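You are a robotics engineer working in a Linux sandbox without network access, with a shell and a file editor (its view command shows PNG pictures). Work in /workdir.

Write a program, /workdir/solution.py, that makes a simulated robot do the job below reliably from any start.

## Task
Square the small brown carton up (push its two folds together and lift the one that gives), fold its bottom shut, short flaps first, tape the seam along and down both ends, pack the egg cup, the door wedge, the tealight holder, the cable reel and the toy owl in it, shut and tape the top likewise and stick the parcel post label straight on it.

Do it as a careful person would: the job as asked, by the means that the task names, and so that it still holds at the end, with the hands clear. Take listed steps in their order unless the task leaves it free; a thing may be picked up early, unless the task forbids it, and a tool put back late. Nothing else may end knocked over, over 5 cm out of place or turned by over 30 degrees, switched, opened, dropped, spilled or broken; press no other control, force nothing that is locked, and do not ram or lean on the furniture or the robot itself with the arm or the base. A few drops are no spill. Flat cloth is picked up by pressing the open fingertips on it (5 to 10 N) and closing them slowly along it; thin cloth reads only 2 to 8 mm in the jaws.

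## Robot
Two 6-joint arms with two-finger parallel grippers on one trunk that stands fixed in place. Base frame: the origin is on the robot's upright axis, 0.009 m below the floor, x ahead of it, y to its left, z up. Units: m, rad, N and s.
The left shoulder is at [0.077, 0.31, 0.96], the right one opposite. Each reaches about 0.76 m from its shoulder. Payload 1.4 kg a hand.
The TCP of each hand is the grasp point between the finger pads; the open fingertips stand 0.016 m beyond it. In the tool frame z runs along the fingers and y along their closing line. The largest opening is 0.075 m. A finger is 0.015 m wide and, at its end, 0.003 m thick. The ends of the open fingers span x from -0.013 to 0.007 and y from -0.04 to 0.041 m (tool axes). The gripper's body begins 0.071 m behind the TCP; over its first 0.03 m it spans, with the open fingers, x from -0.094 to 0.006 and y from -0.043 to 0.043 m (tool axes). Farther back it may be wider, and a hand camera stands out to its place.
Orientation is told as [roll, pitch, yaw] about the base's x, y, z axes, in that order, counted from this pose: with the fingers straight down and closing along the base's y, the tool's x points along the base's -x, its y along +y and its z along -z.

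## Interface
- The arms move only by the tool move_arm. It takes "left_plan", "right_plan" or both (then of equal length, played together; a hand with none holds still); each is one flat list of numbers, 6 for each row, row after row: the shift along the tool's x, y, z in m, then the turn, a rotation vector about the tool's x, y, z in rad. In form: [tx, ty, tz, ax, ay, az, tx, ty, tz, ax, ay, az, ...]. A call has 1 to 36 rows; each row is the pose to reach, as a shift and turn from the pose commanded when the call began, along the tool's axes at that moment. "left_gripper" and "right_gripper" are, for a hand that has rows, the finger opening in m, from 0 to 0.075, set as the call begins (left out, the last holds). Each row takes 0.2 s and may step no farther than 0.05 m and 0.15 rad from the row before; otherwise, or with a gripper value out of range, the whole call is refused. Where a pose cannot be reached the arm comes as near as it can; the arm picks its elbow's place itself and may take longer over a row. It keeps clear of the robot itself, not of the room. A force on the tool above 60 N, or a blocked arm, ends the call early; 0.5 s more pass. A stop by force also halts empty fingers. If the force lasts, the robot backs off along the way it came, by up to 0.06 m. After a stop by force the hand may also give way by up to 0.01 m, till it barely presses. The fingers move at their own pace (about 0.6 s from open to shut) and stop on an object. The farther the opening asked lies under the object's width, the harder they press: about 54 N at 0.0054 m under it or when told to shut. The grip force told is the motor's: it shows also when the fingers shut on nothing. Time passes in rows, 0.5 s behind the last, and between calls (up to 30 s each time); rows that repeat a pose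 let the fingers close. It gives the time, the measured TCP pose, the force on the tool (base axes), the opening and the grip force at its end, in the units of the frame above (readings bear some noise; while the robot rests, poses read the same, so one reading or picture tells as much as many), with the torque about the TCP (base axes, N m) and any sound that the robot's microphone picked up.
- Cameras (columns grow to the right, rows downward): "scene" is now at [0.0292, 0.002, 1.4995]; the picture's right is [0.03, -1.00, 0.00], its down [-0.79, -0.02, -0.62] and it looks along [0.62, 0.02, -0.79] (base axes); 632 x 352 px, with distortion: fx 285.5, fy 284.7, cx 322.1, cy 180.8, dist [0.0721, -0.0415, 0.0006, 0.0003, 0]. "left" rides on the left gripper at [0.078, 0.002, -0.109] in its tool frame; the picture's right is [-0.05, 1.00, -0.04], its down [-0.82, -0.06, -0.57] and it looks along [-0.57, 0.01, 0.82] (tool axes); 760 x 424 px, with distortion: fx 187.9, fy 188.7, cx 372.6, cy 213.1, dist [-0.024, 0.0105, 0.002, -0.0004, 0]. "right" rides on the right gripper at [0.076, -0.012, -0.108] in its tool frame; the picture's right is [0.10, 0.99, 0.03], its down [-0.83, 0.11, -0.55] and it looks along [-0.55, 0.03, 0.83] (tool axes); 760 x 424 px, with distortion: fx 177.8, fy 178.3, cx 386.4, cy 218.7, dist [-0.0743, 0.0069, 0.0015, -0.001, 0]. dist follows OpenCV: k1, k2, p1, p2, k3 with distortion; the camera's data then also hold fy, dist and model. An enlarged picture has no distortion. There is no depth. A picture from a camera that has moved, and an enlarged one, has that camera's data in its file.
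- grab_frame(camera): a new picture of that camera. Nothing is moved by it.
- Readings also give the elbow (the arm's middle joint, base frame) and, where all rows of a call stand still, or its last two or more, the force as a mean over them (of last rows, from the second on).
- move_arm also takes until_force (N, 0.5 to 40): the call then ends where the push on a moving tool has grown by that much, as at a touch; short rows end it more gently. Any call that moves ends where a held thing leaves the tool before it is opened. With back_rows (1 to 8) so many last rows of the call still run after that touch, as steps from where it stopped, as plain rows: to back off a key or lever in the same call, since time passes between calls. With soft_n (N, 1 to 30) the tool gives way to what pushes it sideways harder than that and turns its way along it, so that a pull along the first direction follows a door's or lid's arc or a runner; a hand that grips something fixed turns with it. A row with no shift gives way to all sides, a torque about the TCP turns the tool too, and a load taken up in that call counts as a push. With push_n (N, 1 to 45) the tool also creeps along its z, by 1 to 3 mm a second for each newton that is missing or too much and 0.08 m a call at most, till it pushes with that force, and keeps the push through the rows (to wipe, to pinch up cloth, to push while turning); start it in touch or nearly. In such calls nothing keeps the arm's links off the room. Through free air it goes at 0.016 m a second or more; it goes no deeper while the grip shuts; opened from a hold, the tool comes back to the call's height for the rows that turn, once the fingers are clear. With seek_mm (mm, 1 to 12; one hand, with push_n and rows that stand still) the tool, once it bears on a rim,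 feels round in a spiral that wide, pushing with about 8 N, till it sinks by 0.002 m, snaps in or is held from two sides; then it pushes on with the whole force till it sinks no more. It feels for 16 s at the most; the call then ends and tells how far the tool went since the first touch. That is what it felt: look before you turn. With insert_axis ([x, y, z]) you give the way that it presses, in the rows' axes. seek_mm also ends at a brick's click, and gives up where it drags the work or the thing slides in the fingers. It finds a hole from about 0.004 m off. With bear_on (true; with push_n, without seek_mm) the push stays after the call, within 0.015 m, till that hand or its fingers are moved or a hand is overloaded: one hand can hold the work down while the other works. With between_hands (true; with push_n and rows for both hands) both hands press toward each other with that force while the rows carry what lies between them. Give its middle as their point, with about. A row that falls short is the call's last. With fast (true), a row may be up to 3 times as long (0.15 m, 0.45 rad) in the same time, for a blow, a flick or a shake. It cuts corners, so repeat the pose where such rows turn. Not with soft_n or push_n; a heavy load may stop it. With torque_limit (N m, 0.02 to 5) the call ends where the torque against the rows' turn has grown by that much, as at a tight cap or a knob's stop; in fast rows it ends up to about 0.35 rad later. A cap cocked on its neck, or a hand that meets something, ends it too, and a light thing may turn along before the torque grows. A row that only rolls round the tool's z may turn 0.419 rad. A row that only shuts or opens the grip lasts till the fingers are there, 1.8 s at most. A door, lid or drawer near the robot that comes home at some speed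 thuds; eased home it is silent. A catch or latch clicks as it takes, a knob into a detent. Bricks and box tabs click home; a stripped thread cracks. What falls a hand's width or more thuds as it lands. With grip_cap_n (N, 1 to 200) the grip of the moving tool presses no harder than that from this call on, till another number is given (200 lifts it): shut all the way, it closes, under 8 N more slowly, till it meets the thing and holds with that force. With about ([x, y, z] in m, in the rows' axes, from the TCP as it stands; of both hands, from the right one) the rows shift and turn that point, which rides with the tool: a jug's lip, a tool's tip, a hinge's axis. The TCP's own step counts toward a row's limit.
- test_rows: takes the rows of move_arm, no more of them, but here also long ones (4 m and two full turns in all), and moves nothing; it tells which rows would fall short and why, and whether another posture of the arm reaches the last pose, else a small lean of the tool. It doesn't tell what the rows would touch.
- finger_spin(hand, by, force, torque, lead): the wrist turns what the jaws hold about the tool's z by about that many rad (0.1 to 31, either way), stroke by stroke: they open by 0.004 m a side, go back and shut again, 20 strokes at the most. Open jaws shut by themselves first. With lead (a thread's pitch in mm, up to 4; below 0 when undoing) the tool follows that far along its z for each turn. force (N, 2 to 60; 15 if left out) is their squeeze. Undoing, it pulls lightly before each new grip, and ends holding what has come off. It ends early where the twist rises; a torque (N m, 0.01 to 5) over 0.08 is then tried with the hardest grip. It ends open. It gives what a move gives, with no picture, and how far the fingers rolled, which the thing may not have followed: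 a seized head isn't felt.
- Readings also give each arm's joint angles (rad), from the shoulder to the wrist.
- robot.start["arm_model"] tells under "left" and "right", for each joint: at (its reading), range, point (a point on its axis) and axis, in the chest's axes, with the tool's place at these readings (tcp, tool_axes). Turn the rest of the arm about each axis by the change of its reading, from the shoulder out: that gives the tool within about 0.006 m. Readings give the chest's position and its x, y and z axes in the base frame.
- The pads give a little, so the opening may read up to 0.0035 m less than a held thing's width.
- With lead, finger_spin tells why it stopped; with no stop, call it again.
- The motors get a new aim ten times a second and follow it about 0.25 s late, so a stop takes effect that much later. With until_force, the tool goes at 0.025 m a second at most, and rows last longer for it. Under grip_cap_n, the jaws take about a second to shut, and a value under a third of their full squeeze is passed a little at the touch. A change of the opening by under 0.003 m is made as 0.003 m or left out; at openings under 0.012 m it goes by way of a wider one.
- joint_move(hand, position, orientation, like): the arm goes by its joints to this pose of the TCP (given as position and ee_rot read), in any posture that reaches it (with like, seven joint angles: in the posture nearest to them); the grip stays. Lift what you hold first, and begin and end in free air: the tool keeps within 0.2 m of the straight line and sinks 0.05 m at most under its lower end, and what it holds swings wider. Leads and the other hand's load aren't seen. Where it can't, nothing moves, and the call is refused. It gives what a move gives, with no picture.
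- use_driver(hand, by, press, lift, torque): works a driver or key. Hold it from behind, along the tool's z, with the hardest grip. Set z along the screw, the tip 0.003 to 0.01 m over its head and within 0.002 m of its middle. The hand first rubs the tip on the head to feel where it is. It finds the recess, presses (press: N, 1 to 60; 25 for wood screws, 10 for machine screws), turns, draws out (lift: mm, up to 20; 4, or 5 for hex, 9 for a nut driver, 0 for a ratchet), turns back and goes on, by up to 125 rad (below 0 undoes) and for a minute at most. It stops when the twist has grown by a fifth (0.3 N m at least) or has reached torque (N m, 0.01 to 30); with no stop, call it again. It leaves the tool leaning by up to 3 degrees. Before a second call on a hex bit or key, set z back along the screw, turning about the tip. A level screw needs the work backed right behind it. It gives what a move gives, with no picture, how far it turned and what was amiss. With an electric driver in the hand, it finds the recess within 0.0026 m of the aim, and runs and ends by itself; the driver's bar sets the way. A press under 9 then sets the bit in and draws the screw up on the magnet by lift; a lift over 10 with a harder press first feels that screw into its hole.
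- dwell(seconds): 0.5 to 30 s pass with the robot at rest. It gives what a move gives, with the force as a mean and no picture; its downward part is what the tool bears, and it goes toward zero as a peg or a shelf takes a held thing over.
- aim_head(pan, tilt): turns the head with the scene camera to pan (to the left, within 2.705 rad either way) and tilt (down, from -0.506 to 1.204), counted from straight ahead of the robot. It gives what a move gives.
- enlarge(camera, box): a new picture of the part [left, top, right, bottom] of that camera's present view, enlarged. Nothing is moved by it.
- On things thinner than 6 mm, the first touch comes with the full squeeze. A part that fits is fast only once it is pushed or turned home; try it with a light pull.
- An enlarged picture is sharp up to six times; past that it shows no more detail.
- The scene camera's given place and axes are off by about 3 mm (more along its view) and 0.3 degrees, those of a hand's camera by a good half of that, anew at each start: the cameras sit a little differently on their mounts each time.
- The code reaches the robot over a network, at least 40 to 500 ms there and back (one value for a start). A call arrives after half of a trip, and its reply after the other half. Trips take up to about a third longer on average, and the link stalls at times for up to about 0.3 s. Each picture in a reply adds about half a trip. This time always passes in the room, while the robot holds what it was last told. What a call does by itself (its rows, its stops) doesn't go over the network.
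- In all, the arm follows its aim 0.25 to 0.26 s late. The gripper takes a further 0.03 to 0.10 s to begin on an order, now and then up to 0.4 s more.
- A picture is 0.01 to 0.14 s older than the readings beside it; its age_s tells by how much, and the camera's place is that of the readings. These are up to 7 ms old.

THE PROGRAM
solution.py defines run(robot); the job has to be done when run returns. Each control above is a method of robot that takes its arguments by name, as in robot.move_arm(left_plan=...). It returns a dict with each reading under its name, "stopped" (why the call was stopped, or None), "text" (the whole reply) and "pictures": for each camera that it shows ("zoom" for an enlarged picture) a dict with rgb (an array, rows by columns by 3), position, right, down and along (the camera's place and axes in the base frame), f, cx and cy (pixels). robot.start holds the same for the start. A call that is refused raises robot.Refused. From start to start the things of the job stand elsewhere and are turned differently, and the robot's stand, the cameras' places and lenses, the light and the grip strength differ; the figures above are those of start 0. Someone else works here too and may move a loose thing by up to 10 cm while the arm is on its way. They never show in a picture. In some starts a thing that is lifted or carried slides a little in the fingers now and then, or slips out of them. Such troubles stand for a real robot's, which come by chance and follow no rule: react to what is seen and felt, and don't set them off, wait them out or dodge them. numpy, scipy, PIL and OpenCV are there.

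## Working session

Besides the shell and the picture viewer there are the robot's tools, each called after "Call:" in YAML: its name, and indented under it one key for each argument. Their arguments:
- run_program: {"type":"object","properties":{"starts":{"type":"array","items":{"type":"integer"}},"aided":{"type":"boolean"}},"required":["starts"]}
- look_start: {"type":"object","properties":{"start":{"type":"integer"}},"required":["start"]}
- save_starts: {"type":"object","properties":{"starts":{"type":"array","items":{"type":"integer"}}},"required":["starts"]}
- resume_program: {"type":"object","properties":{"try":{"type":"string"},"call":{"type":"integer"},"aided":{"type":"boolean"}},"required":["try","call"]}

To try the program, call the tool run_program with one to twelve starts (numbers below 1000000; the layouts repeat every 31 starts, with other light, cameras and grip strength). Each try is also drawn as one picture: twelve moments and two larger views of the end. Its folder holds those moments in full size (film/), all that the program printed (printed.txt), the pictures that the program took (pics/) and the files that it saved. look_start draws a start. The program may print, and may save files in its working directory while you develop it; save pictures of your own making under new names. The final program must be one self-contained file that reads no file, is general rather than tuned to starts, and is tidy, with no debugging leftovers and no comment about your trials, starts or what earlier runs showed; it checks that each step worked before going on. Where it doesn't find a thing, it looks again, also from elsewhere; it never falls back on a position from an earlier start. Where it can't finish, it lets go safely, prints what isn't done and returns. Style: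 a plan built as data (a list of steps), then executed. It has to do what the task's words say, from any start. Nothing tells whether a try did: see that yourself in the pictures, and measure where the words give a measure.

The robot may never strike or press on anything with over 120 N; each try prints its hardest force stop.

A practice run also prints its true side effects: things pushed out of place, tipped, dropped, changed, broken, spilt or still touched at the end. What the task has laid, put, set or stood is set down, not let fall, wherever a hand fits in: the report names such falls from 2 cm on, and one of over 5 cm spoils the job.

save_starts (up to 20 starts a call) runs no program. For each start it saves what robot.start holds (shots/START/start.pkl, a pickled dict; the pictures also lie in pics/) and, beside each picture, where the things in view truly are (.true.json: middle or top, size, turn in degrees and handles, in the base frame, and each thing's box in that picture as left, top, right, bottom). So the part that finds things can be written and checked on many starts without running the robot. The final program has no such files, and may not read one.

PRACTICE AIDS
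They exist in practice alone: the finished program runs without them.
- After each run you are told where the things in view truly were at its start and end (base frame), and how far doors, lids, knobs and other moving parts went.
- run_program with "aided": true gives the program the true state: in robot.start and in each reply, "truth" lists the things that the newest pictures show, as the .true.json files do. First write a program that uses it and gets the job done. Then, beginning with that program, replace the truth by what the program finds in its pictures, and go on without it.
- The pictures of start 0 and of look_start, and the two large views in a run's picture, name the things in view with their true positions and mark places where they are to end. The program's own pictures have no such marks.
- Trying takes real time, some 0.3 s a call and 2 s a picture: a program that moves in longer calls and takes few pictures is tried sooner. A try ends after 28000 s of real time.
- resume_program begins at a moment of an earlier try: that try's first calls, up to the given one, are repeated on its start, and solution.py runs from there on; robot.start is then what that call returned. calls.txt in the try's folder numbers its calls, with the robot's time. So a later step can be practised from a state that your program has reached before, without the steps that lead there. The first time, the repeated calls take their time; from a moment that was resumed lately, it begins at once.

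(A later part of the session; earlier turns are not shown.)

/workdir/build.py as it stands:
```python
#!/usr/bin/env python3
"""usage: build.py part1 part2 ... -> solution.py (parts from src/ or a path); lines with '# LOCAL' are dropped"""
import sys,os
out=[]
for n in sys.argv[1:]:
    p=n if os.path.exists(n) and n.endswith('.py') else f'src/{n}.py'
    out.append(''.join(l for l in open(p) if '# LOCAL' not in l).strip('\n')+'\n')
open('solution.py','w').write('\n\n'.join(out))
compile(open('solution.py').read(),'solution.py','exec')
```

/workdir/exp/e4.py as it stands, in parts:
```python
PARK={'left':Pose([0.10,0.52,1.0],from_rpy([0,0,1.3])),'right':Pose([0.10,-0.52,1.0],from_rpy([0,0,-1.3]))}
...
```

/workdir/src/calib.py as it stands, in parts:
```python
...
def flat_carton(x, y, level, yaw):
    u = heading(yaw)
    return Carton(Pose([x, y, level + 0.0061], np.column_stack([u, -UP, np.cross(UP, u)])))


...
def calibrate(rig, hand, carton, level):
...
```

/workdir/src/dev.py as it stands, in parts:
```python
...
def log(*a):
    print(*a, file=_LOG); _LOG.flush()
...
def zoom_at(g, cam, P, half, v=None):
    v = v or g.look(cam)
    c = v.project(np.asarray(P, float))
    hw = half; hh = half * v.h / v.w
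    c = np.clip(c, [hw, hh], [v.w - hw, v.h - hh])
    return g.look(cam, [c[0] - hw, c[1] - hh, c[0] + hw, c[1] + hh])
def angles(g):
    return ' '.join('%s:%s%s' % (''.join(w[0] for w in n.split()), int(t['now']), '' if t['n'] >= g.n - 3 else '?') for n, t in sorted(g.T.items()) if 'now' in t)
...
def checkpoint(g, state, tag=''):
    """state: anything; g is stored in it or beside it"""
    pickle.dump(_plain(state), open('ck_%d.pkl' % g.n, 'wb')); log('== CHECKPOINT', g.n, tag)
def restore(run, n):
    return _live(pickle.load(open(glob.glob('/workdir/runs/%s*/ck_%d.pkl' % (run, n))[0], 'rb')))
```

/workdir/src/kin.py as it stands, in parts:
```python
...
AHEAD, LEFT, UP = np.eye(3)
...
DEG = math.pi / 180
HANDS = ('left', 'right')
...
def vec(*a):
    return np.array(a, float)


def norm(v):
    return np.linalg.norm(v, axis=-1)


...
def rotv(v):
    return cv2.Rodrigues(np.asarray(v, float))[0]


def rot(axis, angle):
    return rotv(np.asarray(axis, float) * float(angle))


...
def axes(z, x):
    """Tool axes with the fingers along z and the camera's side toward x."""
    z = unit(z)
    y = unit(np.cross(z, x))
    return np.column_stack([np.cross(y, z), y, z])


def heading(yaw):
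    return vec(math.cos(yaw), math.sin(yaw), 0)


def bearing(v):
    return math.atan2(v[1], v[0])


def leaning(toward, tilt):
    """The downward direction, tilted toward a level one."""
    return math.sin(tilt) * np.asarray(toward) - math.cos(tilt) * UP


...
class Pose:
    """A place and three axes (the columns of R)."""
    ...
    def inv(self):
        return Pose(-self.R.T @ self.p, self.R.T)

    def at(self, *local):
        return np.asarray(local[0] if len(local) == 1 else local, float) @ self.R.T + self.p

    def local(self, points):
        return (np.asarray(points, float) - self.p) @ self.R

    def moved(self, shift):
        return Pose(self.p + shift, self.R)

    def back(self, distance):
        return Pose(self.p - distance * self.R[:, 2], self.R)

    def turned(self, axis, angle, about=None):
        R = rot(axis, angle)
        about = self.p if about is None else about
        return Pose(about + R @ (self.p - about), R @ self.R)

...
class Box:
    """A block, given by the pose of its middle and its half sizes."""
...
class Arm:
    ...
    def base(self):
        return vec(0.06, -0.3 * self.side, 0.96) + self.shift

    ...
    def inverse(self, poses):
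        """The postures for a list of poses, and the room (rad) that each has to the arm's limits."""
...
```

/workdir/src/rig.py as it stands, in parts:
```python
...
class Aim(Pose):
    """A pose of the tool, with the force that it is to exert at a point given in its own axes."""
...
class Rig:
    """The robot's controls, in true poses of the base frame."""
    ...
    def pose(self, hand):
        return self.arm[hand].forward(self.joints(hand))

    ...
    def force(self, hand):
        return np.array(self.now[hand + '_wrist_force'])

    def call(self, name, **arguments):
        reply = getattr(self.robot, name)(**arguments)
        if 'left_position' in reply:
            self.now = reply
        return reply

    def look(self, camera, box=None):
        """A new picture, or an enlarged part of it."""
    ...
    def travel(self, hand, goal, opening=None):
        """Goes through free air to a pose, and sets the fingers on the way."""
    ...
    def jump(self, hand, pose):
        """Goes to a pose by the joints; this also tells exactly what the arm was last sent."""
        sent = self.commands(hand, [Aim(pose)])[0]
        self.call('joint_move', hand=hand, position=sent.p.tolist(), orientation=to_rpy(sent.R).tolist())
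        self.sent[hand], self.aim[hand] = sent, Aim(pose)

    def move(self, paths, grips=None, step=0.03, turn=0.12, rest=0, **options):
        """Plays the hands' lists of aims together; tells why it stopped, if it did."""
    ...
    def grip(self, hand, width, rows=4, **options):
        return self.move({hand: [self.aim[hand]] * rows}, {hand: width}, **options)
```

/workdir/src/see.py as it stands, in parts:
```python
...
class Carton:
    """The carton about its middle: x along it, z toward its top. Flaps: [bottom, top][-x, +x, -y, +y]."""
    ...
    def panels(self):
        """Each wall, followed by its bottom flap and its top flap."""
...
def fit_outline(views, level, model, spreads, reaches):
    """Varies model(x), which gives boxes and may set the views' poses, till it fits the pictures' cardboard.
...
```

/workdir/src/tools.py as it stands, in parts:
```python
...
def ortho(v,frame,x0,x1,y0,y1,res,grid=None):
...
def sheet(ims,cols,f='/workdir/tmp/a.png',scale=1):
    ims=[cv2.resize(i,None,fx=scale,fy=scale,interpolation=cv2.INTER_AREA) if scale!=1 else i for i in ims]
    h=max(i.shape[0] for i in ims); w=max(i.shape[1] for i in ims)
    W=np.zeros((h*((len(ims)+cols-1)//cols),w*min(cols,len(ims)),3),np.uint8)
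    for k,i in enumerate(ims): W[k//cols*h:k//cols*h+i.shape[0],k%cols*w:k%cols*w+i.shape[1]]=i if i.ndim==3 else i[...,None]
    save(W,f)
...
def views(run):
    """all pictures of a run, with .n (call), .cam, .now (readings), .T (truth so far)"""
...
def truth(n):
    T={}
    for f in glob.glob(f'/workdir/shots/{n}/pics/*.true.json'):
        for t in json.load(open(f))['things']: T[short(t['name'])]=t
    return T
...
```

```bash
cd /workdir && python3 - <<'E'
import sys; sys.path.insert(0,'/workdir/src')
from tools import *
ims=[]
for r in ('016_start3','016_start6','016_start0','016_start18'):
    vs=views(r); print({k:v for k,v in vs[-1].T.items() if k not in truth(3) and 'flap' not in k and 'wall' not in k and k!='order tray'})
    zt=vs[1].T['carton']['foot_top_z'][0]
    ims.append(ortho(vs[0],Pose([0,0,zt],rot(UP,-np.pi/2)),-0.55,1.0,0.15,1.05,0.002,0.1))
sheet(ims,2)
E
```

```text
{'label feeder': {'name': 'label feeder', 'centre': [0.639, 0.12, 0.782], 'size': [0.12, 0.118, 0.075], 'yaw': -82.0, 'tilt': 0, 'foot_top_z': [0.745, 0.82], 'n': 60}, 'teal t-shirt': {'name': 'teal t-shirt', 'centre': [0.788, 0.317, 0.777], 'corners': [[0.847, 0.205, 0.753], [0.891, 0.283, 0.746], [0.708, 0.409, 0.748], [0.683, 0.358, 0.748]], 'top_z': 0.856, 'own_corners': [[0.71, 0.305, 0.746], [0.781, 0.321, 0.746], [0.847, 0.224, 0.746], [0.726, 0.388, 0.746]], 'lies_open': 0.21, 'neck': [0.874, 0.303, 0.75], 'n': 41}, 'blue tape gun': {'name': 'blue tape gun', 'centre': [0.525, -0.417, 0.774], 'size': [0.307, 0.125, 0.058], 'yaw': 7.0, 'tilt': 0, 'foot_top_z': [0.745, 0.803], 'handles': [[0.434, -0.446, 0.774]], 'n': 75}}
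{'blue tape gun': {'name': 'blue tape gun', 'centre': [0.434, -0.525, 0.774], 'size': [0.307, 0.125, 0.058], 'yaw': -33.0, 'tilt': 0, 'foot_top_z': [0.745, 0.803], 'handles': [[0.346, -0.488, 0.774]], 'n': 51}, 'label feeder': {'name': 'label feeder', 'centre': [0.689, -0.08, 0.782], 'size': [0.12, 0.118, 0.075], 'yaw': -96.0, 'tilt': 0, 'foot_top_z': [0.745, 0.82], 'n': 69}}
{'label feeder': {'name': 'label feeder', 'centre': [0.778, -0.101, 0.786], 'size': [0.12, 0.118, 0.075], 'yaw': -77.0, 'tilt': 0, 'foot_top_z': [0.749, 0.824], 'n': 54}, 'blue tape gun': {'name': 'blue tape gun', 'centre': [0.689, -0.55, 0.778], 'size': [0.307, 0.125, 0.058], 'yaw': -52.0, 'tilt': 0, 'foot_top_z': [0.749, 0.807], 'handles': [[0.617, -0.487, 0.778]], 'n': 57}}
{'label feeder': {'name': 'label feeder', 'centre': [0.663, -0.019, 0.779], 'size': [0.12, 0.118, 0.075], 'yaw': -100.0, 'tilt': 0, 'foot_top_z': [0.741, 0.816], 'n': 75}, 'blue tape gun': {'name': 'blue tape gun', 'centre': [0.507, -0.5, 0.77], 'size': [0.307, 0.125, 0.058], 'yaw': 42.0, 'tilt': 0, 'foot_top_z': [0.741, 0.799], 'handles': [[0.449, -0.576, 0.77]], 'n': 78}, 'carton leaflet': {'name': 'carton leaflet', 'centre': [0.819, -0.346, 0.874], 'size': [0.42, 0.193, 0.265], 'yaw': -103.0, 'tilt': 0, 'foot_top_z': [0.741, 1.007], 'n': 69}}
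```

View /workdir/tmp/a.png

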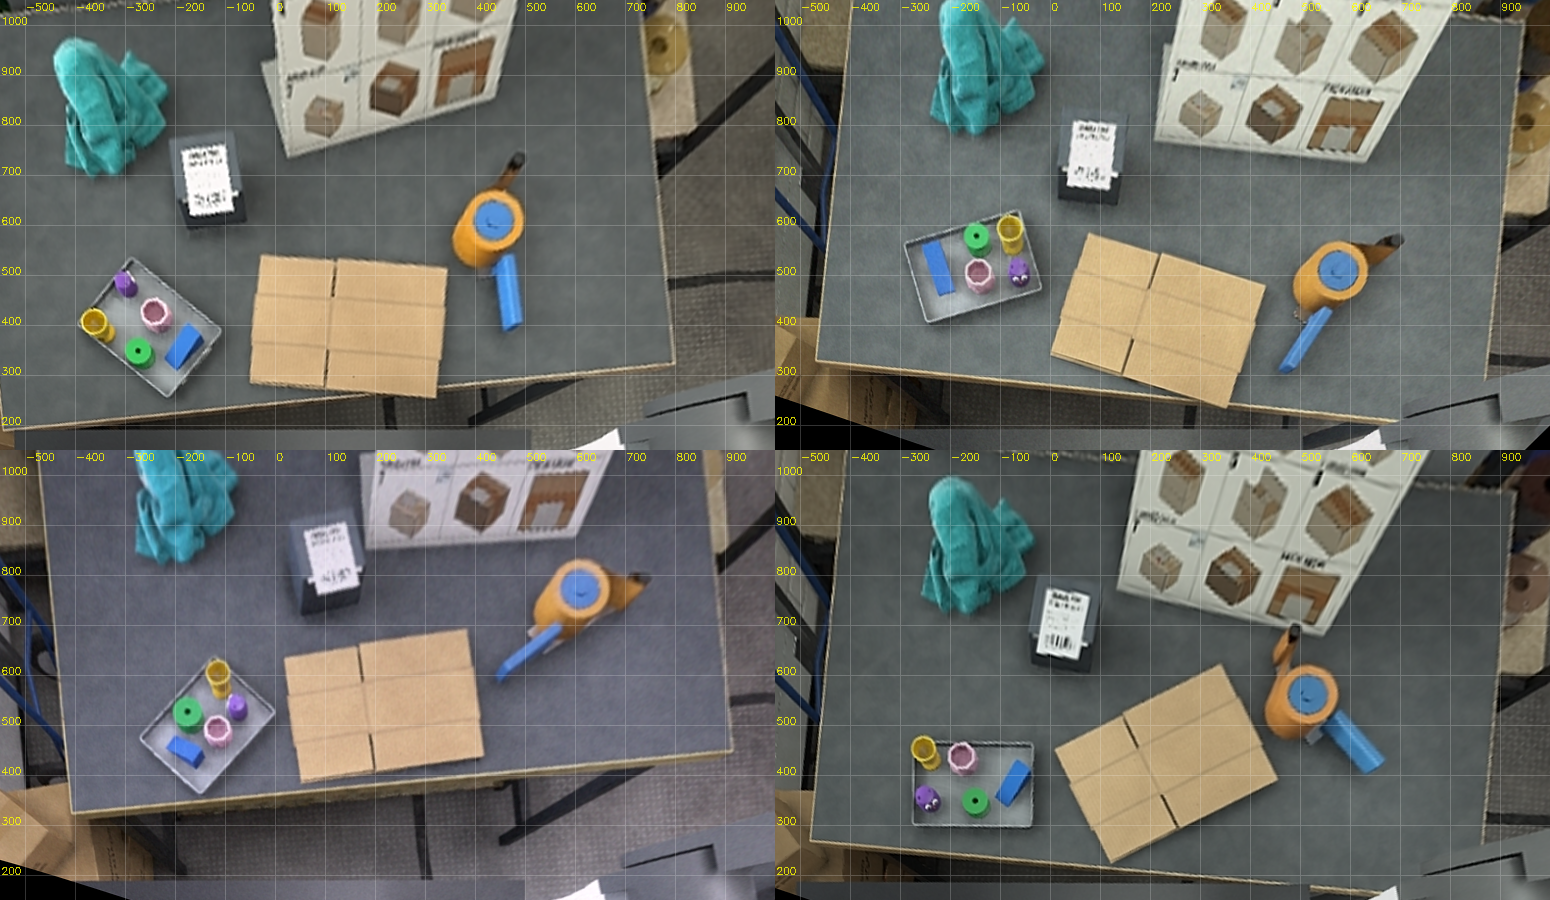

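```bash
cd /workdir && cat > exp/base.py <<'E'
ROLLER=vec(.235,-.033,0)
GUN_BALLS=np.array([[x,0,0,.021] for x in (-.045,-.015,.015,.05)]+[[.129+.028*math.cos(a),.0265+.028*math.sin(a),0,.033] for a in np.arange(6)*math.pi/3]+[[.19,-.015,-.005,.026],[.225,-.025,.012,.02],[.225,-.025,-.012,.02]])
def gun_boxes(G): return [Box(G*Pose([.005,0,0]),(.066,.013,.018)),Box(G*Pose([.125,.0265,0]),(.057,.053,.029)),Box(G*Pose([.21,-.015,0]),(.04,.032,.029))]
def gun_at(roller,d,al):
    n=np.cross(UP,d); x=rot(n,al)@-UP; R=np.column_stack([x,np.cross(n,x),n]); return Pose(roller-R@ROLLER,R)
def grasp(phi,rev,gx):
    z=vec(math.sin(phi),0,-math.cos(phi)); return Pose([gx,0,-0.006],axes(z,[1 if rev else -1,0,0]))
def tip(p,z,x):
    R=axes(z,x); return Pose(p-0.016*R[:,2],R)
def tbox(t,extra=0): return Box(Pose(vec(*t['centre'])+[0,0,extra/2],rot(UP,t['yaw']*DEG)),vec(*t['size'])/2+[0,0,extra/2])
def true_gun(g):
    t=g.T['blue tape gun']; return Pose(t['handles'][0],rot(UP,t['yaw']*DEG))
def hold(g,K):
    if K is None: g.payload['right']=(0,np.zeros(3)); g.held['right']=None
    else: g.payload['right']=(5.2,K.local([.1,.01,0])); g.held['right']=np.c_[K.local(GUN_BALLS[:,:3]),GUN_BALLS[:,3]]; g.obstacles.pop('gun',None)
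def begin(robot):
    g=Rig(robot)
    for h in HANDS: g.jump(h,PARK[h])
    g.call('aim_head',pan=-0.3,tilt=1.0); v=g.look('scene'); g.wide=v
    c=g.T['carton']; zt=c['centre'][2]-0.00175
    x0=np.r_[(vec(*c['centre'])+0.075*heading(c['yaw']*DEG))[:2],zt,c['yaw']*DEG]
    C=flat_carton(*x0)
    g.obstacles['table']=[Box(Pose([0.7,0,zt-0.3]),(.6,1.2,.3))]
    g.obstacles['things']=[Box(Pose([0.7,0,zt]),(.6,1.2,.08))]
    g.obstacles['back']=[Box(Pose([0.9,0,zt]),(.2,1.2,.3))]
    for h in HANDS: calibrate(g,h,C,zt)
    del g.obstacles['things']
    for n,e in (('label feeder',0),('order tray',0.04)):
        if n in g.T: g.obstacles[n]=[tbox(g.T[n],e)]
    if 'blue tape gun' in g.T: g.obstacles['gun']=gun_boxes(true_gun(g))
    g.zt=zt; g.C=C
    checkpoint(g,g,'calibrated')
    return g
def again(robot,run,n):
    g=restore(run,n); g.robot=robot; return g
def peek(g,P,half=0.25): return zoom_at(g,'scene',P,g.wide.K[0,0]*half,g.wide)
def regrip_gun(g):
    G=true_gun(g); K=grasp(10*DEG,0,0.02)
    g.travel('right',(G*K).back(0.08),0.06); g.move({'right':G*K},step=0.015,rest=1); g.grip('right',0,5); hold(g,K)
    G2=Pose([0.40,-0.54,G.p[2]],rot(UP,-112*DEG))
    g.move({'right':[(G*K).moved(0.03*UP),(G2*K).moved(0.03*UP)]},step=0.02); g.move({'right':G2*K},step=0.01); hold(g,None); g.move({'right':G2*K},rest=2)
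    g.grip('right',0.06); g.move({'right':(G2*K).back(0.08)}); g.obstacles['gun']=gun_boxes(G2)
    g.look('right'); log(G2,g.T['blue tape gun'])
    g.G2=G2
def take_gun(g):
    G2=g.G2; K=g.K=grasp(5*DEG,1,0.03)
    g.travel('right',(G2*K).back(0.08),0.06); g.move({'right':G2*K},step=0.015,rest=1); g.grip('right',0,5); hold(g,K)
    g.move({'right':(G2*K).moved(0.08*UP)},step=0.015,rest=1)
E
cat > exp/e5.py <<'E'
def run(robot):
    g=begin(robot)
    regrip_gun(g); checkpoint(g,g,'gun turned')
    take_gun(g); K=g.K
    C=g.C.pose; u=C.R[:,0]; v=C.R[:,2]; d=-u; M=vec(*C.p[:2],g.zt)
    def R(s,z,al,F=(0,0)): return Aim(gun_at(M+s*d+(z+0.0125)*UP,d,al*DEG)*K,F[0]*d+F[1]*UP,K.local(ROLLER))
    g.travel('right',R(-0.15,0.06,0)); g.look('scene'); g.look('right'); log(g.T['blue tape gun'],g.pose('right')*K.inv())
    L=tip(M+0.16*d-0.06*v+0.007*UP,leaning(u,30*DEG),-v)
    g.travel('left',L.moved(0.04*UP),0); g.move({'left':Aim(L,-15*UP)},step=0.01,rest=1)
    checkpoint(g,g,'ready')
    def show(tag):
        p=(g.pose('right')*K.inv()).at(ROLLER); log('>>',tag,(p-M)@d,(p-M)@v,p[2]-g.zt-0.0125,g.force('right')@d,g.force('right')[2],g.now['right_torque']); peek(g,M-0.05*d+0.03*UP,0.3); g.look('left')
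    g.move({'right':[R(-0.15,0.012,0),R(-0.15,0.012,0,(0,-8))]},step=0.01,rest=3); show('press')
    g.move({'right':R(-0.09,0.012,0,(0,-8))},step=0.01,rest=2); show('roll')
    g.move({'right':R(-0.03,0.03,0)},step=0.01,rest=2); show('lift')
    g.move({'right':R(0.0,0.06,0)},step=0.01,rest=2); show('lift')
    checkpoint(g,g,'pulled')
    g.move({'right':R(0.0,0.06,-35)},step=0.01,turn=0.06,rest=2); show('tilt')
    g.move({'right':R(0.03,0.09,-35)},step=0.01,rest=2); show('pull')
E
./build.py kin rig see calib dev exp/base.py exp/e5.py
```

```text
(no output)
```

Call:
run_program:
  starts: [6]
  aided: true

```text
start 6: the program ran to its end; ended at 156 s after 79 calls; force stops 0; side effects: order box left bottom is still touched; order gun is still touched; picture: runs/017_start6/film.png
truly, at the start (base frame, m): small brown carton middle [0.425, -0.142, 0.747], turned -108.0 degrees; egg cup middle [0.553, 0.073, 0.771], turned -117.0 degrees; small brown carton inside top [0.382, -0.128, 0.823], turned -108.0 degrees; door wedge middle [0.495, 0.215, 0.765], turned -164.0 degrees; tealight holder middle [0.479, 0.135, 0.765], turned 154.0 degrees; cable reel middle [0.552, 0.139, 0.762], turned 97.0 degrees; toy owl middle [0.485, 0.058, 0.77], turned -80.0 degrees; parcel post label middle [0.663, -0.077, 0.82], turned -96.0 degrees; small brown carton left bottom flap middle [0.354, -0.083, 0.753], turned to 0.0 degrees (shut 90.0, open 0.0); small brown carton front bottom flap middle [0.34, -0.115, 0.747], turned to 0.0 degrees (shut 90.0, open 0.0); small brown carton left wall middle [0.435, -0.108, 0.753], turned to 2.0 degrees (shut 90.0, open 0.0); small brown carton back bottom flap middle [0.295, -0.258, 0.756], turned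 to 0.0 degrees (shut 90.0, open 0.0); small brown carton back wall middle [0.379, -0.285, 0.756], turned to 178.0 degrees (shut 90.0, open 0.0); small brown carton right bottom flap middle [0.288, -0.292, 0.749], turned to -0.0 degrees (shut 90.0, open 0.0); small brown carton left top flap middle [0.516, -0.134, 0.753], turned to 0.0 degrees (shut 90.0, open 0.0); small brown carton front top flap middle [0.509, -0.168, 0.747], turned to 0.0 degrees (shut 90.0, open 0.0)
truly, at the end (base frame, m): small brown carton middle [0.425, -0.142, 0.747], turned -108.0 degrees; egg cup middle [0.553, 0.073, 0.771], turned -117.0 degrees; small brown carton inside top [0.382, -0.129, 0.823], turned -108.0 degrees; door wedge middle [0.495, 0.215, 0.765], turned -164.0 degrees; tealight holder middle [0.479, 0.135, 0.765], turned 154.0 degrees; cable reel middle [0.552, 0.139, 0.762], turned 97.0 degrees; toy owl middle [0.485, 0.058, 0.77], turned -80.0 degrees; parcel post label middle [0.663, -0.077, 0.82], turned -96.0 degrees; small brown carton left bottom flap middle [0.354, -0.083, 0.753], turned to 0.3 degrees (shut 90.0, open 0.0); blue tape gun middle [0.378, -0.304, 0.94], turned 70.0 degrees; small brown carton left wall middle [0.435, -0.109, 0.753], turned to 2.0 degrees (shut 90.0, open 0.0); small brown carton front bottom flap middle [0.34, -0.115, 0.747], turned to -0.0 degrees (shut 90.0, open 0.0); small brown carton left top flap middle [0.516, -0.134, 0.753], turned to 0.0 degrees (shut 90.0, open 0.0); small brown carton front top flap middle [0.509, -0.169, 0.747], turned to 0.0 degrees (shut 90.0, open 0.0); order tray middle [0.504, 0.15, 0.753], turned -164.0 degrees; small brown carton back wall middle [0.379, -0.285, 0.756], turned to 178.0 degrees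 (shut 90.0, open 0.0)
truly, parts that move: small brown carton left bottom flap turns from 90 (shut) to 0 (open) degrees: 0 at the start, 0 to 0.3 on the way, 0.3 at the end; small brown carton front bottom flap turns from 90 (shut) to 0 (open) degrees: 0 at the start, 0 to 0 on the way, -0 at the end; small brown carton left wall turns from 90 (shut) to 0 (open) degrees: 2 at the start, 2 to 2 on the way, 2 at the end; small brown carton back bottom flap turns from 90 (shut) to 0 (open) degrees: 0 at the start, 0 to 0 on the way, 0 at the end; small brown carton back wall turns from 90 (shut) to 0 (open) degrees: 178 at the start, 178 to 178 on the way, 178 at the end; small brown carton right bottom flap turns from 90 (shut) to 0 (open) degrees: -0 at the start, -0 to -0 on the way, -0 at the end; small brown carton left top flap turns from 90 (shut) to 0 (open) degrees: 0 at the start, 0 to 0 on the way, 0 at the end; small brown carton front top flap turns from 90 (shut) to 0 (open) degrees: 0 at the start, 0 to 0 on the way, 0 at the end
```

```bash
cd /workdir; grep -v '^#\|^     [lr]' runs/017_start6/log.txt | cut -c1-330; python3 - <<'E'
import sys; sys.path.insert(0,'/workdir/src')
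from tools import *
vs=views('017'); sheet([v.rgb for v in vs if v.zoom],3,scale=0.68)
E
```

```text
calib left [-0.1 -0.3  1.3 -3.3 -0.1 -0.3] [-6.1  2.4  2.8 -3.7  0.   4.5] 0.7797131147540983
calib right [-1.   0.1 -0.5 -1.3  0.8  4.1] [-7.8  5.6 -0.5 -1.8  0.1  3.2] 0.8278894472361809
== CHECKPOINT 43 calibrated
[0.4000 -0.5400 0.7740 | 180.0 0.0 68.0] {'name': 'blue tape gun', 'centre': [0.39, -0.627, 0.774], 'size': [0.307, 0.125, 0.058], 'yaw': -110.0, 'tilt': 0, 'foot_top_z': [0.745, 0.803], 'handles': [[0.407, -0.533, 0.774]], 'n': 52}
== CHECKPOINT 52 gun turned
{'name': 'blue tape gun', 'centre': [0.349, -0.406, 0.973], 'size': [0.307, 0.125, 0.058], 'yaw': -5.0, 'tilt': 92, 'foot_top_z': [0.818, 1.128], 'handles': [[0.351, -0.39, 1.067]], 'n': 59} [0.3462 -0.3880 1.0635 | -2.9 -88.6 165.1]
== CHECKPOINT 61 ready
>> press -0.15004131125099676 -0.006462917085725958 0.007189796686734095 -0.46832659819648337 3.1 [0.21, 0.01, 0.02]
>> roll -0.09905503934486663 -0.004746331023924944 0.0066701203036697125 -1.4502848139291318 2.0 [0.16, 0.07, 0.04]
>> lift -0.026605599202303525 0.0022109334855321488 0.03572075917843549 -0.782144699205493 -4.2 [0.09, 0.01, 0.01]
>> lift 0.005138441362770565 0.004685077417042395 0.06736342269140545 -1.61439552438473 -4.7 [0.09, 0.0, 0.04]
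== CHECKPOINT 73 pulled
>> tilt 0.0006402236815114518 0.0067582352520138556 0.06922703767177381 0.8607519712997007 -3.2 [-0.11, 0.11, 0.02]
>> pull 0.03177073111758328 0.0029170453790397306 0.094550619616329 -0.7584446597190917 -5.1 [-0.14, 0.06, 0.02]
```

View /workdir/tmp/a.png

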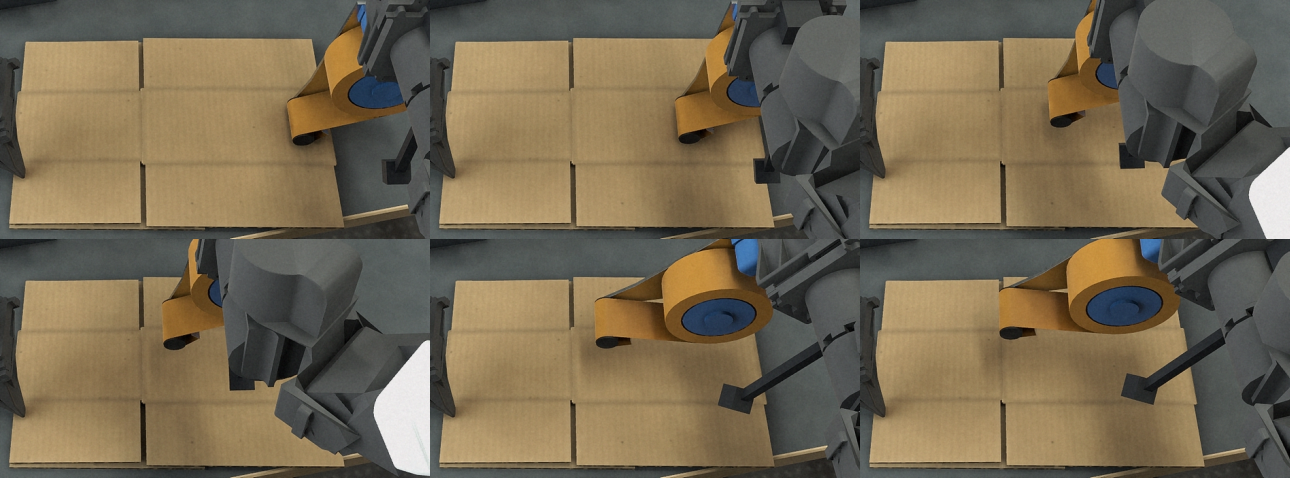

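```bash
cd /workdir && cat > exp/e6.py <<'E'
def run(robot):
    g=again(robot,'017',61); K=g.K
    C=g.C.pose; u=C.R[:,0]; v=C.R[:,2]; d=-u; M=vec(*C.p[:2],g.zt)
    def R(s,z,al,F=(0,0)): return Aim(gun_at(M+s*d+(z+0.0125)*UP,d,al*DEG)*K,F[0]*d+F[1]*UP,K.local(ROLLER))
    lv=g.look('left')
    def show(tag):
        p=(g.pose('right')*K.inv()).at(ROLLER); log('>>',tag,np.round([(p-M)@d,(p-M)@v,p[2]-g.zt-0.0125,g.force('right')@d,g.force('right')[2]],4),g.now['right_torque']); peek(g,p-0.02*d,0.12); zoom_at(g,'left',p,70,lv)
    g.move({'right':[R(-0.15,0.05,-44),R(-0.15,0.008,-44),R(-0.15,0.008,-44,(0,-8))]},step=0.01,rest=3); show('press')
    g.move({'right':[R(-0.14,0.008,-30,(0,-8)),R(-0.10,0.008,-20,(0,-8))]},step=0.01,rest=2); show('roll')
    g.move({'right':R(-0.06,0.03,-20)},step=0.01,rest=2); show('lift')
    checkpoint(g,g,'pulled')
    g.move({'right':[R(-0.15,0.05,55),R(-0.15,0.008,55),R(-0.15,0.008,55,(0,-8))]},step=0.01,rest=3); show('press')
    g.move({'right':[R(-0.11,0.008,55,(0,-8))]},step=0.01,rest=3)
    g.move({'right':R(-0.06,0.03,-10)},step=0.01,rest=2); show('lift')
E
./build.py kin rig see calib dev exp/base.py exp/e6.py
```

```text
(no output)
```

Call:
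resume_program:
  try: "017_start6"
  call: 61
  aided: true

```text
start 6: the program ran to its end; ended at 166 s after 17 calls; force stops 0; side effects: order box left bottom is still touched; order gun is still touched; picture: runs/018_start6/film.png
truly, at the start (base frame, m): small brown carton middle [0.425, -0.142, 0.747], turned -108.0 degrees; egg cup middle [0.553, 0.073, 0.771], turned -117.0 degrees; small brown carton inside top [0.382, -0.128, 0.823], turned -108.0 degrees; door wedge middle [0.495, 0.215, 0.765], turned -164.0 degrees; tealight holder middle [0.479, 0.135, 0.765], turned 154.0 degrees; cable reel middle [0.552, 0.139, 0.762], turned 97.0 degrees; toy owl middle [0.485, 0.058, 0.77], turned -80.0 degrees; parcel post label middle [0.663, -0.077, 0.82], turned -96.0 degrees; small brown carton left bottom flap middle [0.354, -0.083, 0.753], turned to 0.0 degrees (shut 90.0, open 0.0); small brown carton front bottom flap middle [0.34, -0.115, 0.747], turned to 0.0 degrees (shut 90.0, open 0.0); small brown carton left wall middle [0.435, -0.108, 0.753], turned to 2.0 degrees (shut 90.0, open 0.0); small brown carton back bottom flap middle [0.295, -0.258, 0.756], turned to 0.0 degrees (shut 90.0, open 0.0); small brown carton back wall middle [0.379, -0.285, 0.756], turned to 178.0 degrees (shut 90.0, open 0.0); small brown carton right bottom flap middle [0.288, -0.292, 0.749], turned to -0.0 degrees (shut 90.0, open 0.0); small brown carton left top flap middle [0.516, -0.134, 0.753], turned to 0.0 degrees (shut 90.0, open 0.0); small brown carton front top flap middle [0.509, -0.168, 0.747], turned to 0.0 degrees (shut 90.0, open 0.0)
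truly, at the end (base frame, m): small brown carton middle [0.425, -0.142, 0.747], turned -108.0 degrees; egg cup middle [0.553, 0.073, 0.771], turned -117.0 degrees; small brown carton inside top [0.382, -0.129, 0.823], turned -108.0 degrees; door wedge middle [0.495, 0.215, 0.765], turned -164.0 degrees; tealight holder middle [0.479, 0.135, 0.765], turned 154.0 degrees; cable reel middle [0.552, 0.139, 0.762], turned 97.0 degrees; toy owl middle [0.485, 0.058, 0.77], turned -80.0 degrees; parcel post label middle [0.663, -0.077, 0.82], turned -96.0 degrees; small brown carton left bottom flap middle [0.354, -0.083, 0.753], turned to 0.2 degrees (shut 90.0, open 0.0); blue tape gun middle [0.367, -0.342, 0.93], turned 65.0 degrees; small brown carton left wall middle [0.435, -0.109, 0.753], turned to 2.0 degrees (shut 90.0, open 0.0); small brown carton front bottom flap middle [0.34, -0.115, 0.747], turned to 0.0 degrees (shut 90.0, open 0.0); small brown carton left top flap middle [0.516, -0.134, 0.753], turned to 0.0 degrees (shut 90.0, open 0.0); small brown carton front top flap middle [0.509, -0.169, 0.747], turned to 0.0 degrees (shut 90.0, open 0.0); order tray middle [0.504, 0.15, 0.753], turned -164.0 degrees; small brown carton back wall middle [0.379, -0.285, 0.756], turned to 178.0 degrees (shut 90.0, open 0.0)
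truly, parts that move: small brown carton left bottom flap turns from 90 (shut) to 0 (open) degrees: 0 at the start, 0 to 0.3 on the way, 0.2 at the end; small brown carton front bottom flap turns from 90 (shut) to 0 (open) degrees: 0 at the start, 0 to 0 on the way, 0 at the end; small brown carton left wall turns from 90 (shut) to 0 (open) degrees: 2 at the start, 2 to 2 on the way, 2 at the end; small brown carton back bottom flap turns from 90 (shut) to 0 (open) degrees: 0 at the start, 0 to 0 on the way, 0 at the end; small brown carton back wall turns from 90 (shut) to 0 (open) degrees: 178 at the start, 178 to 178 on the way, 178 at the end; small brown carton right bottom flap turns from 90 (shut) to 0 (open) degrees: -0 at the start, -0 to -0 on the way, -0 at the end; small brown carton left top flap turns from 90 (shut) to 0 (open) degrees: 0 at the start, 0 to 0 on the way, 0 at the end; small brown carton front top flap turns from 90 (shut) to 0 (open) degrees: 0 at the start, 0 to 0 on the way, 0 at the end
```

```bash
cd /workdir; cat > lg <<'E'
#!/bin/bash
# lg [run] : the log without plain calls
d=$(ls -d runs/${1:-}* | tail -1); echo $d; grep -v '^#[0-9]* [a-z_]* t=\|^     [lr] ' $d/log.txt | cut -c1-${2:-260}
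E
chmod +x lg; cat > zs <<'E'
#!/usr/bin/env python3
"""zs run cols width [first last]: sheet of the run's pictures (zooms only unless ALL=1)"""
import sys,os; sys.path.insert(0,'/workdir/src')
from tools import *
a=sys.argv; run=a[1] if a[1]!='-' else os.path.basename(sorted(glob.glob('runs/*'))[-1])
vs=[v for v in views(run) if (v.zoom or os.environ.get('ALL')) and (len(a)<5 or int(a[4])<=v.n<=int(a[5]))]
w=int(a[3]); ims=[]
for v in vs:
    im=cv2.resize(v.rgb,(w,w*v.h//v.w),interpolation=cv2.INTER_AREA); cv2.putText(im,str(v.n),(2,12),0,.45,(255,255,0)); ims.append(im)
sheet(ims,int(a[2])); print(len(ims))
E
chmod +x zs; ./lg; ./zs - 2 640
```

```text
runs/018_start6
>> press [-0.1371 -0.0157  0.0093  0.5421 11.9   ] [0.82, -0.19, 0.0]
>> roll [-0.1124  0.0051  0.0058 -0.4446 -0.7   ] [0.33, -0.12, -0.01]
>> lift [-0.0579  0.0031  0.0348  0.2568 -5.3   ] [-0.1, -0.02, -0.01]
== CHECKPOINT 71 pulled
>> press [-0.1405  0.0033  0.0052 -0.2568  2.6   ] [-0.54, 0.33, -0.05]
>> lift [-0.0566  0.0081  0.04    0.8202 -4.1   ] [0.07, -0.01, 0.0]
10
```

View /workdir/tmp/a.png

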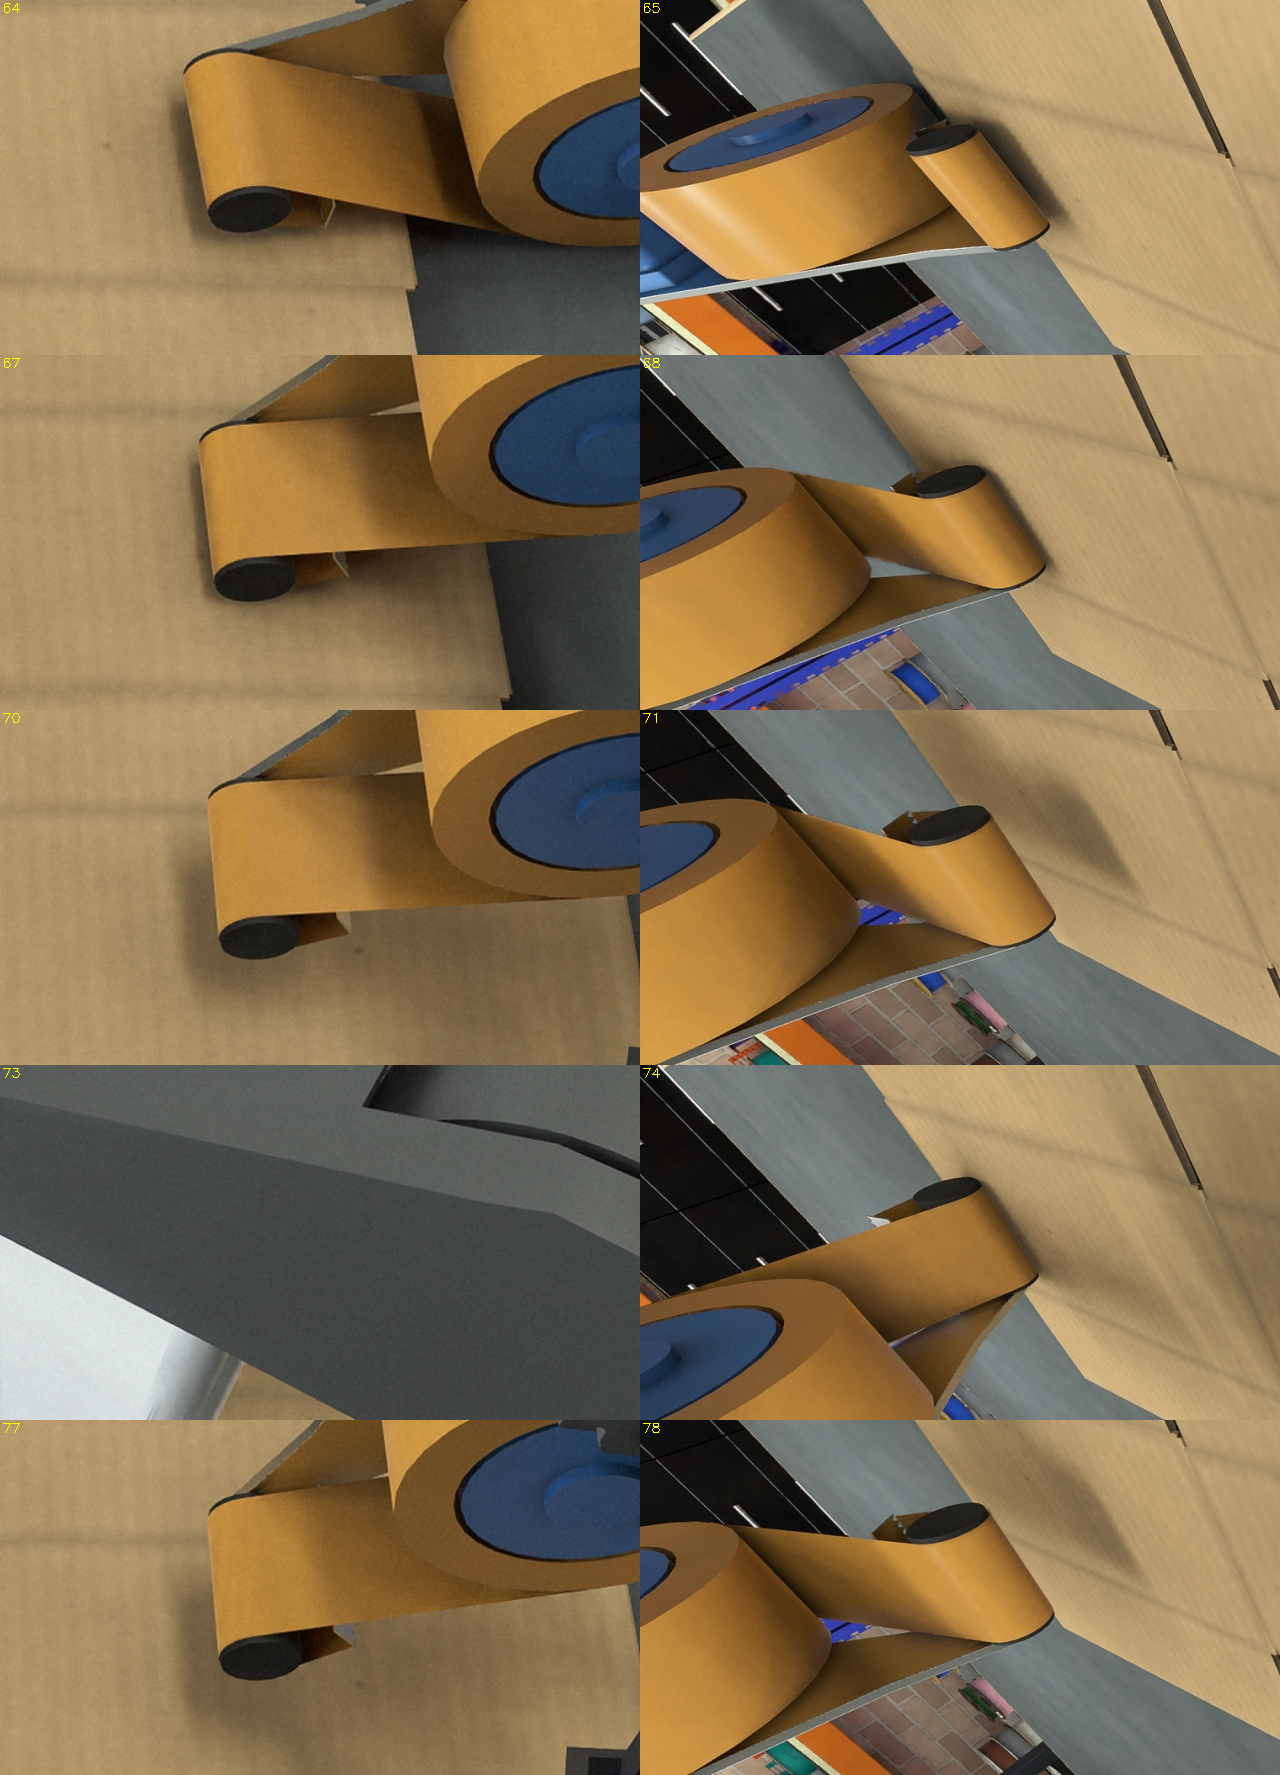

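```bash
cd /workdir
cat >> exp/base.py <<'E'
def choose(g,hand,options,opening=0.0,ignore=('carton','arm'),what=''):
    """options: (cost, poses, value)"""
    n=len(options[0][1]); q,slack=g.arm[hand].inverse([p for o in options for p in o[1]])
    room=g.room(hand,q,opening,ignore).reshape(-1,n).min(1); slack=slack.reshape(-1,n).min(1)
    score=np.minimum(slack/0.25,1)+np.minimum(room/0.02,1)-np.array([o[0] for o in options])-10*(slack<0.02)
    i=int(score.argmax()); log('choose',what,hand,options[i][2],'slack %.2f room %.3f'%(slack[i],room[i])); return options[i][2]
def locate(g,C,tag=''):
    v=peek(g,C.pose.p,0.42)
    def make(x):
        c=Carton(Pose(C.pose.p+vec(x[0],x[1],0),rotv([x[4],x[5],x[2]])@C.pose.R),C.corner+x[3],C.flaps+x[6:].reshape(2,4))
        B=c.panels(); dz=(g.zt-min(b.pose.p[2]-np.abs(b.pose.R[2])@b.half for b in B))*UP
        c.pose=c.pose.moved(dz)
        for b in B: b.pose.p+=dz
        return c,B
    x,s=fit_outline([v],g.zt,lambda x:make(x)[1],np.r_[.02,.02,.15,.15,.01,.01,[.1]*8],(0.07,0.04,0.02,0.01,0.005))
    c=make(x)[0]; g.C=c; g.obstacles['carton']=c.panels()
    log('locate',tag,c.pose.p,'yaw %.1f corner %.1f'%(bearing(c.pose.R[:,0])/DEG,c.corner/DEG),np.round(c.flaps/DEG).ravel(),'%.2f'%s,'| front',c.panels()[9].pose.p,g.T['carton']['centre'],g.T['carton']['yaw'],angles(g))
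    return c
def square(g):
    u,v=g.C.pose.R[:,0],g.C.pose.R[:,2]; O=vec(*g.C.pose.p[:2],g.zt)-0.185*u
    def L(a,psi,tilt):
        d=rot(UP,psi*DEG)@u; return tip(O-0.002*u+0.002*UP,leaning(d,(tilt+max(0,a-90)/45*(60-tilt))*DEG),np.cross(d,UP))
    def R(a,psi):
        d=rot(UP,-psi*DEG)@-u; return tip(O+(0.222+0.15*math.cos(a*DEG))*u+(0.15*math.sin(a*DEG))*UP,leaning(d,(35+a*0.1)*DEG),np.cross(UP,d))
    ign=('carton','arm','table')
    pl=choose(g,'left',[(abs(p)/100+abs(t-40)/40,[L(2,p,t).moved(-0.012*u),L(135,p,t)],(p,t)) for p in range(0,41,10) for t in (30,35,40,45)],0,ign)
    pr=choose(g,'right',[(abs(p)/100,[R(2,p).moved(0.012*u),R(2,p).moved(0.05*UP),R(45,p),R(90,p),R(135,p)],(p,)) for p in range(0,41,10)],0.01,ign)
    l0,r0=L(2,*pl),R(2,*pr)
    g.travel('left',l0.moved(-0.012*u+0.04*UP),0); g.travel('right',r0.moved(0.012*u+0.04*UP),0.01)
    g.move({'left':[Aim(l0.moved(-0.012*u),-2.5*UP),Aim(l0,4*u-2.5*UP),Aim(l0,10*u-3*UP)],'right':[Aim(r0.moved(0.012*u),-2*UP),Aim(r0,-4*u-2*UP),Aim(r0,-10*u-2*UP)]},step=0.008,rest=2)
    def show(t): a,b=(g.pose(h).at(0,0,0.016)-O for h in HANDS); log('>>',t,angles(g),np.round([a@u,a[2],b@u,b[2],norm(b-a)],4),np.round([g.force(h)@u for h in HANDS],1))
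    def go(seq): g.move({'left':[Aim(L(a,*pl),f*u-2*UP) for a,f in seq],'right':[Aim(R(a,*pr),-f*u) for a,f in seq]},step=0.01,rest=2); show(seq[-1])
    g.look('scene'); show('squeeze')
    go([(10,12),(12,18)]); go([(20,15),(30,10),(40,6),(50,4)])
    go([(a,2) for a in range(60,131,10)]+[(135,4)])
    g.call('dwell',seconds=30); show('held')
    go([(a,0) for a in range(130,79,-10)])
    g.move({'right':g.aim['right'].moved(0.05*u)}); show('free')
    g.move({'left':g.aim['left'].moved(-0.02*u+0.03*UP)})
    g.C=Carton(Pose(O+0.11*u+0.0785*UP,g.C.pose.R),90*DEG); locate(g,g.C)
def turn(g,angle,goal,height=0.0):
    """about the long axis, near side up for angle>0; ends with its middle at goal"""
    C=g.C; u=C.pose.R[:,0]*np.sign(-C.pose.R[1,0]); v=np.cross(UP,u); S=np.linspace(0,1,9)
    corners=np.vstack([b.corners() for b in C.panels()])-C.pose.p
    def carton(s,lift=0.012):
        R=rot(-u,angle*s); p=C.pose.p+s*(goal-C.pose.p); p[2]=g.zt-(corners@R.T)[:,2].min()+lift
        return Pose(p,R)
    def grip(h,s,spin,t0,t1,lift=0.012):
        e=u*(1 if h=='left' else -1); x=rot(-u,spin*DEG)@-UP; t=(t0+s*(t1-t0))*DEG
        return carton(s,lift)*tip(-e*(0.1135+0.006*abs(math.sin(t)))+height*UP,e*math.cos(t)+x*math.sin(t),x)
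    P={h:choose(g,h,[((abs(a)+abs(b)+abs(a-b))/400,[grip(h,0,sp,a,b,0).back(0.02)]+[grip(h,s,sp,a,b,0) for s in S[::2]]+[grip(h,1,sp,a,b,0).back(0.02)],(sp,a,b)) for sp in range(-90,181,15) for a in (-35,-18,0,18,35) for b in (-35,-18,0,18,35)],0.045) for h in HANDS}
    E={'left':u,'right':-u}; F=6
    for h in HANDS: g.travel(h,grip(h,0,*P[h],0).moved(-0.025*E[h]),0.045)
    g.move({h:[grip(h,0,*P[h],0),Aim(grip(h,0,*P[h],0),F*E[h])] for h in HANDS},step=0.008,rest=2)
    for part in (S[:5],S[5:]):
        g.move({h:[Aim(grip(h,s,*P[h]),F*E[h]+0.5*UP) for s in part] for h in HANDS},step=0.012,turn=0.08,rest=1); peek(g,C.pose.p,0.42); log(angles(g),[g.force(h) for h in HANDS])
    g.move({h:Aim(grip(h,1,*P[h],0),F*E[h]) for h in HANDS},step=0.005,rest=1)
    g.move({h:[grip(h,1,*P[h],0),grip(h,1,*P[h],0).moved(-0.025*E[h])] for h in HANDS},step=0.008)
    end=carton(1,0); locate(g,Carton(Pose(end.p,end.R@C.pose.R),C.corner,C.flaps),'turned')
E
cat > exp/e7.py <<'E'
def run(robot):
    g=again(robot,'017',52)
    square(g); checkpoint(g,g,'squared')
    turn(g,90*DEG,g.C.pose.p+vec(0,-0.03,0)); checkpoint(g,g,'turned')
E
./build.py kin rig see calib dev exp/base.py exp/e7.py
```

```text
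(no output)
```

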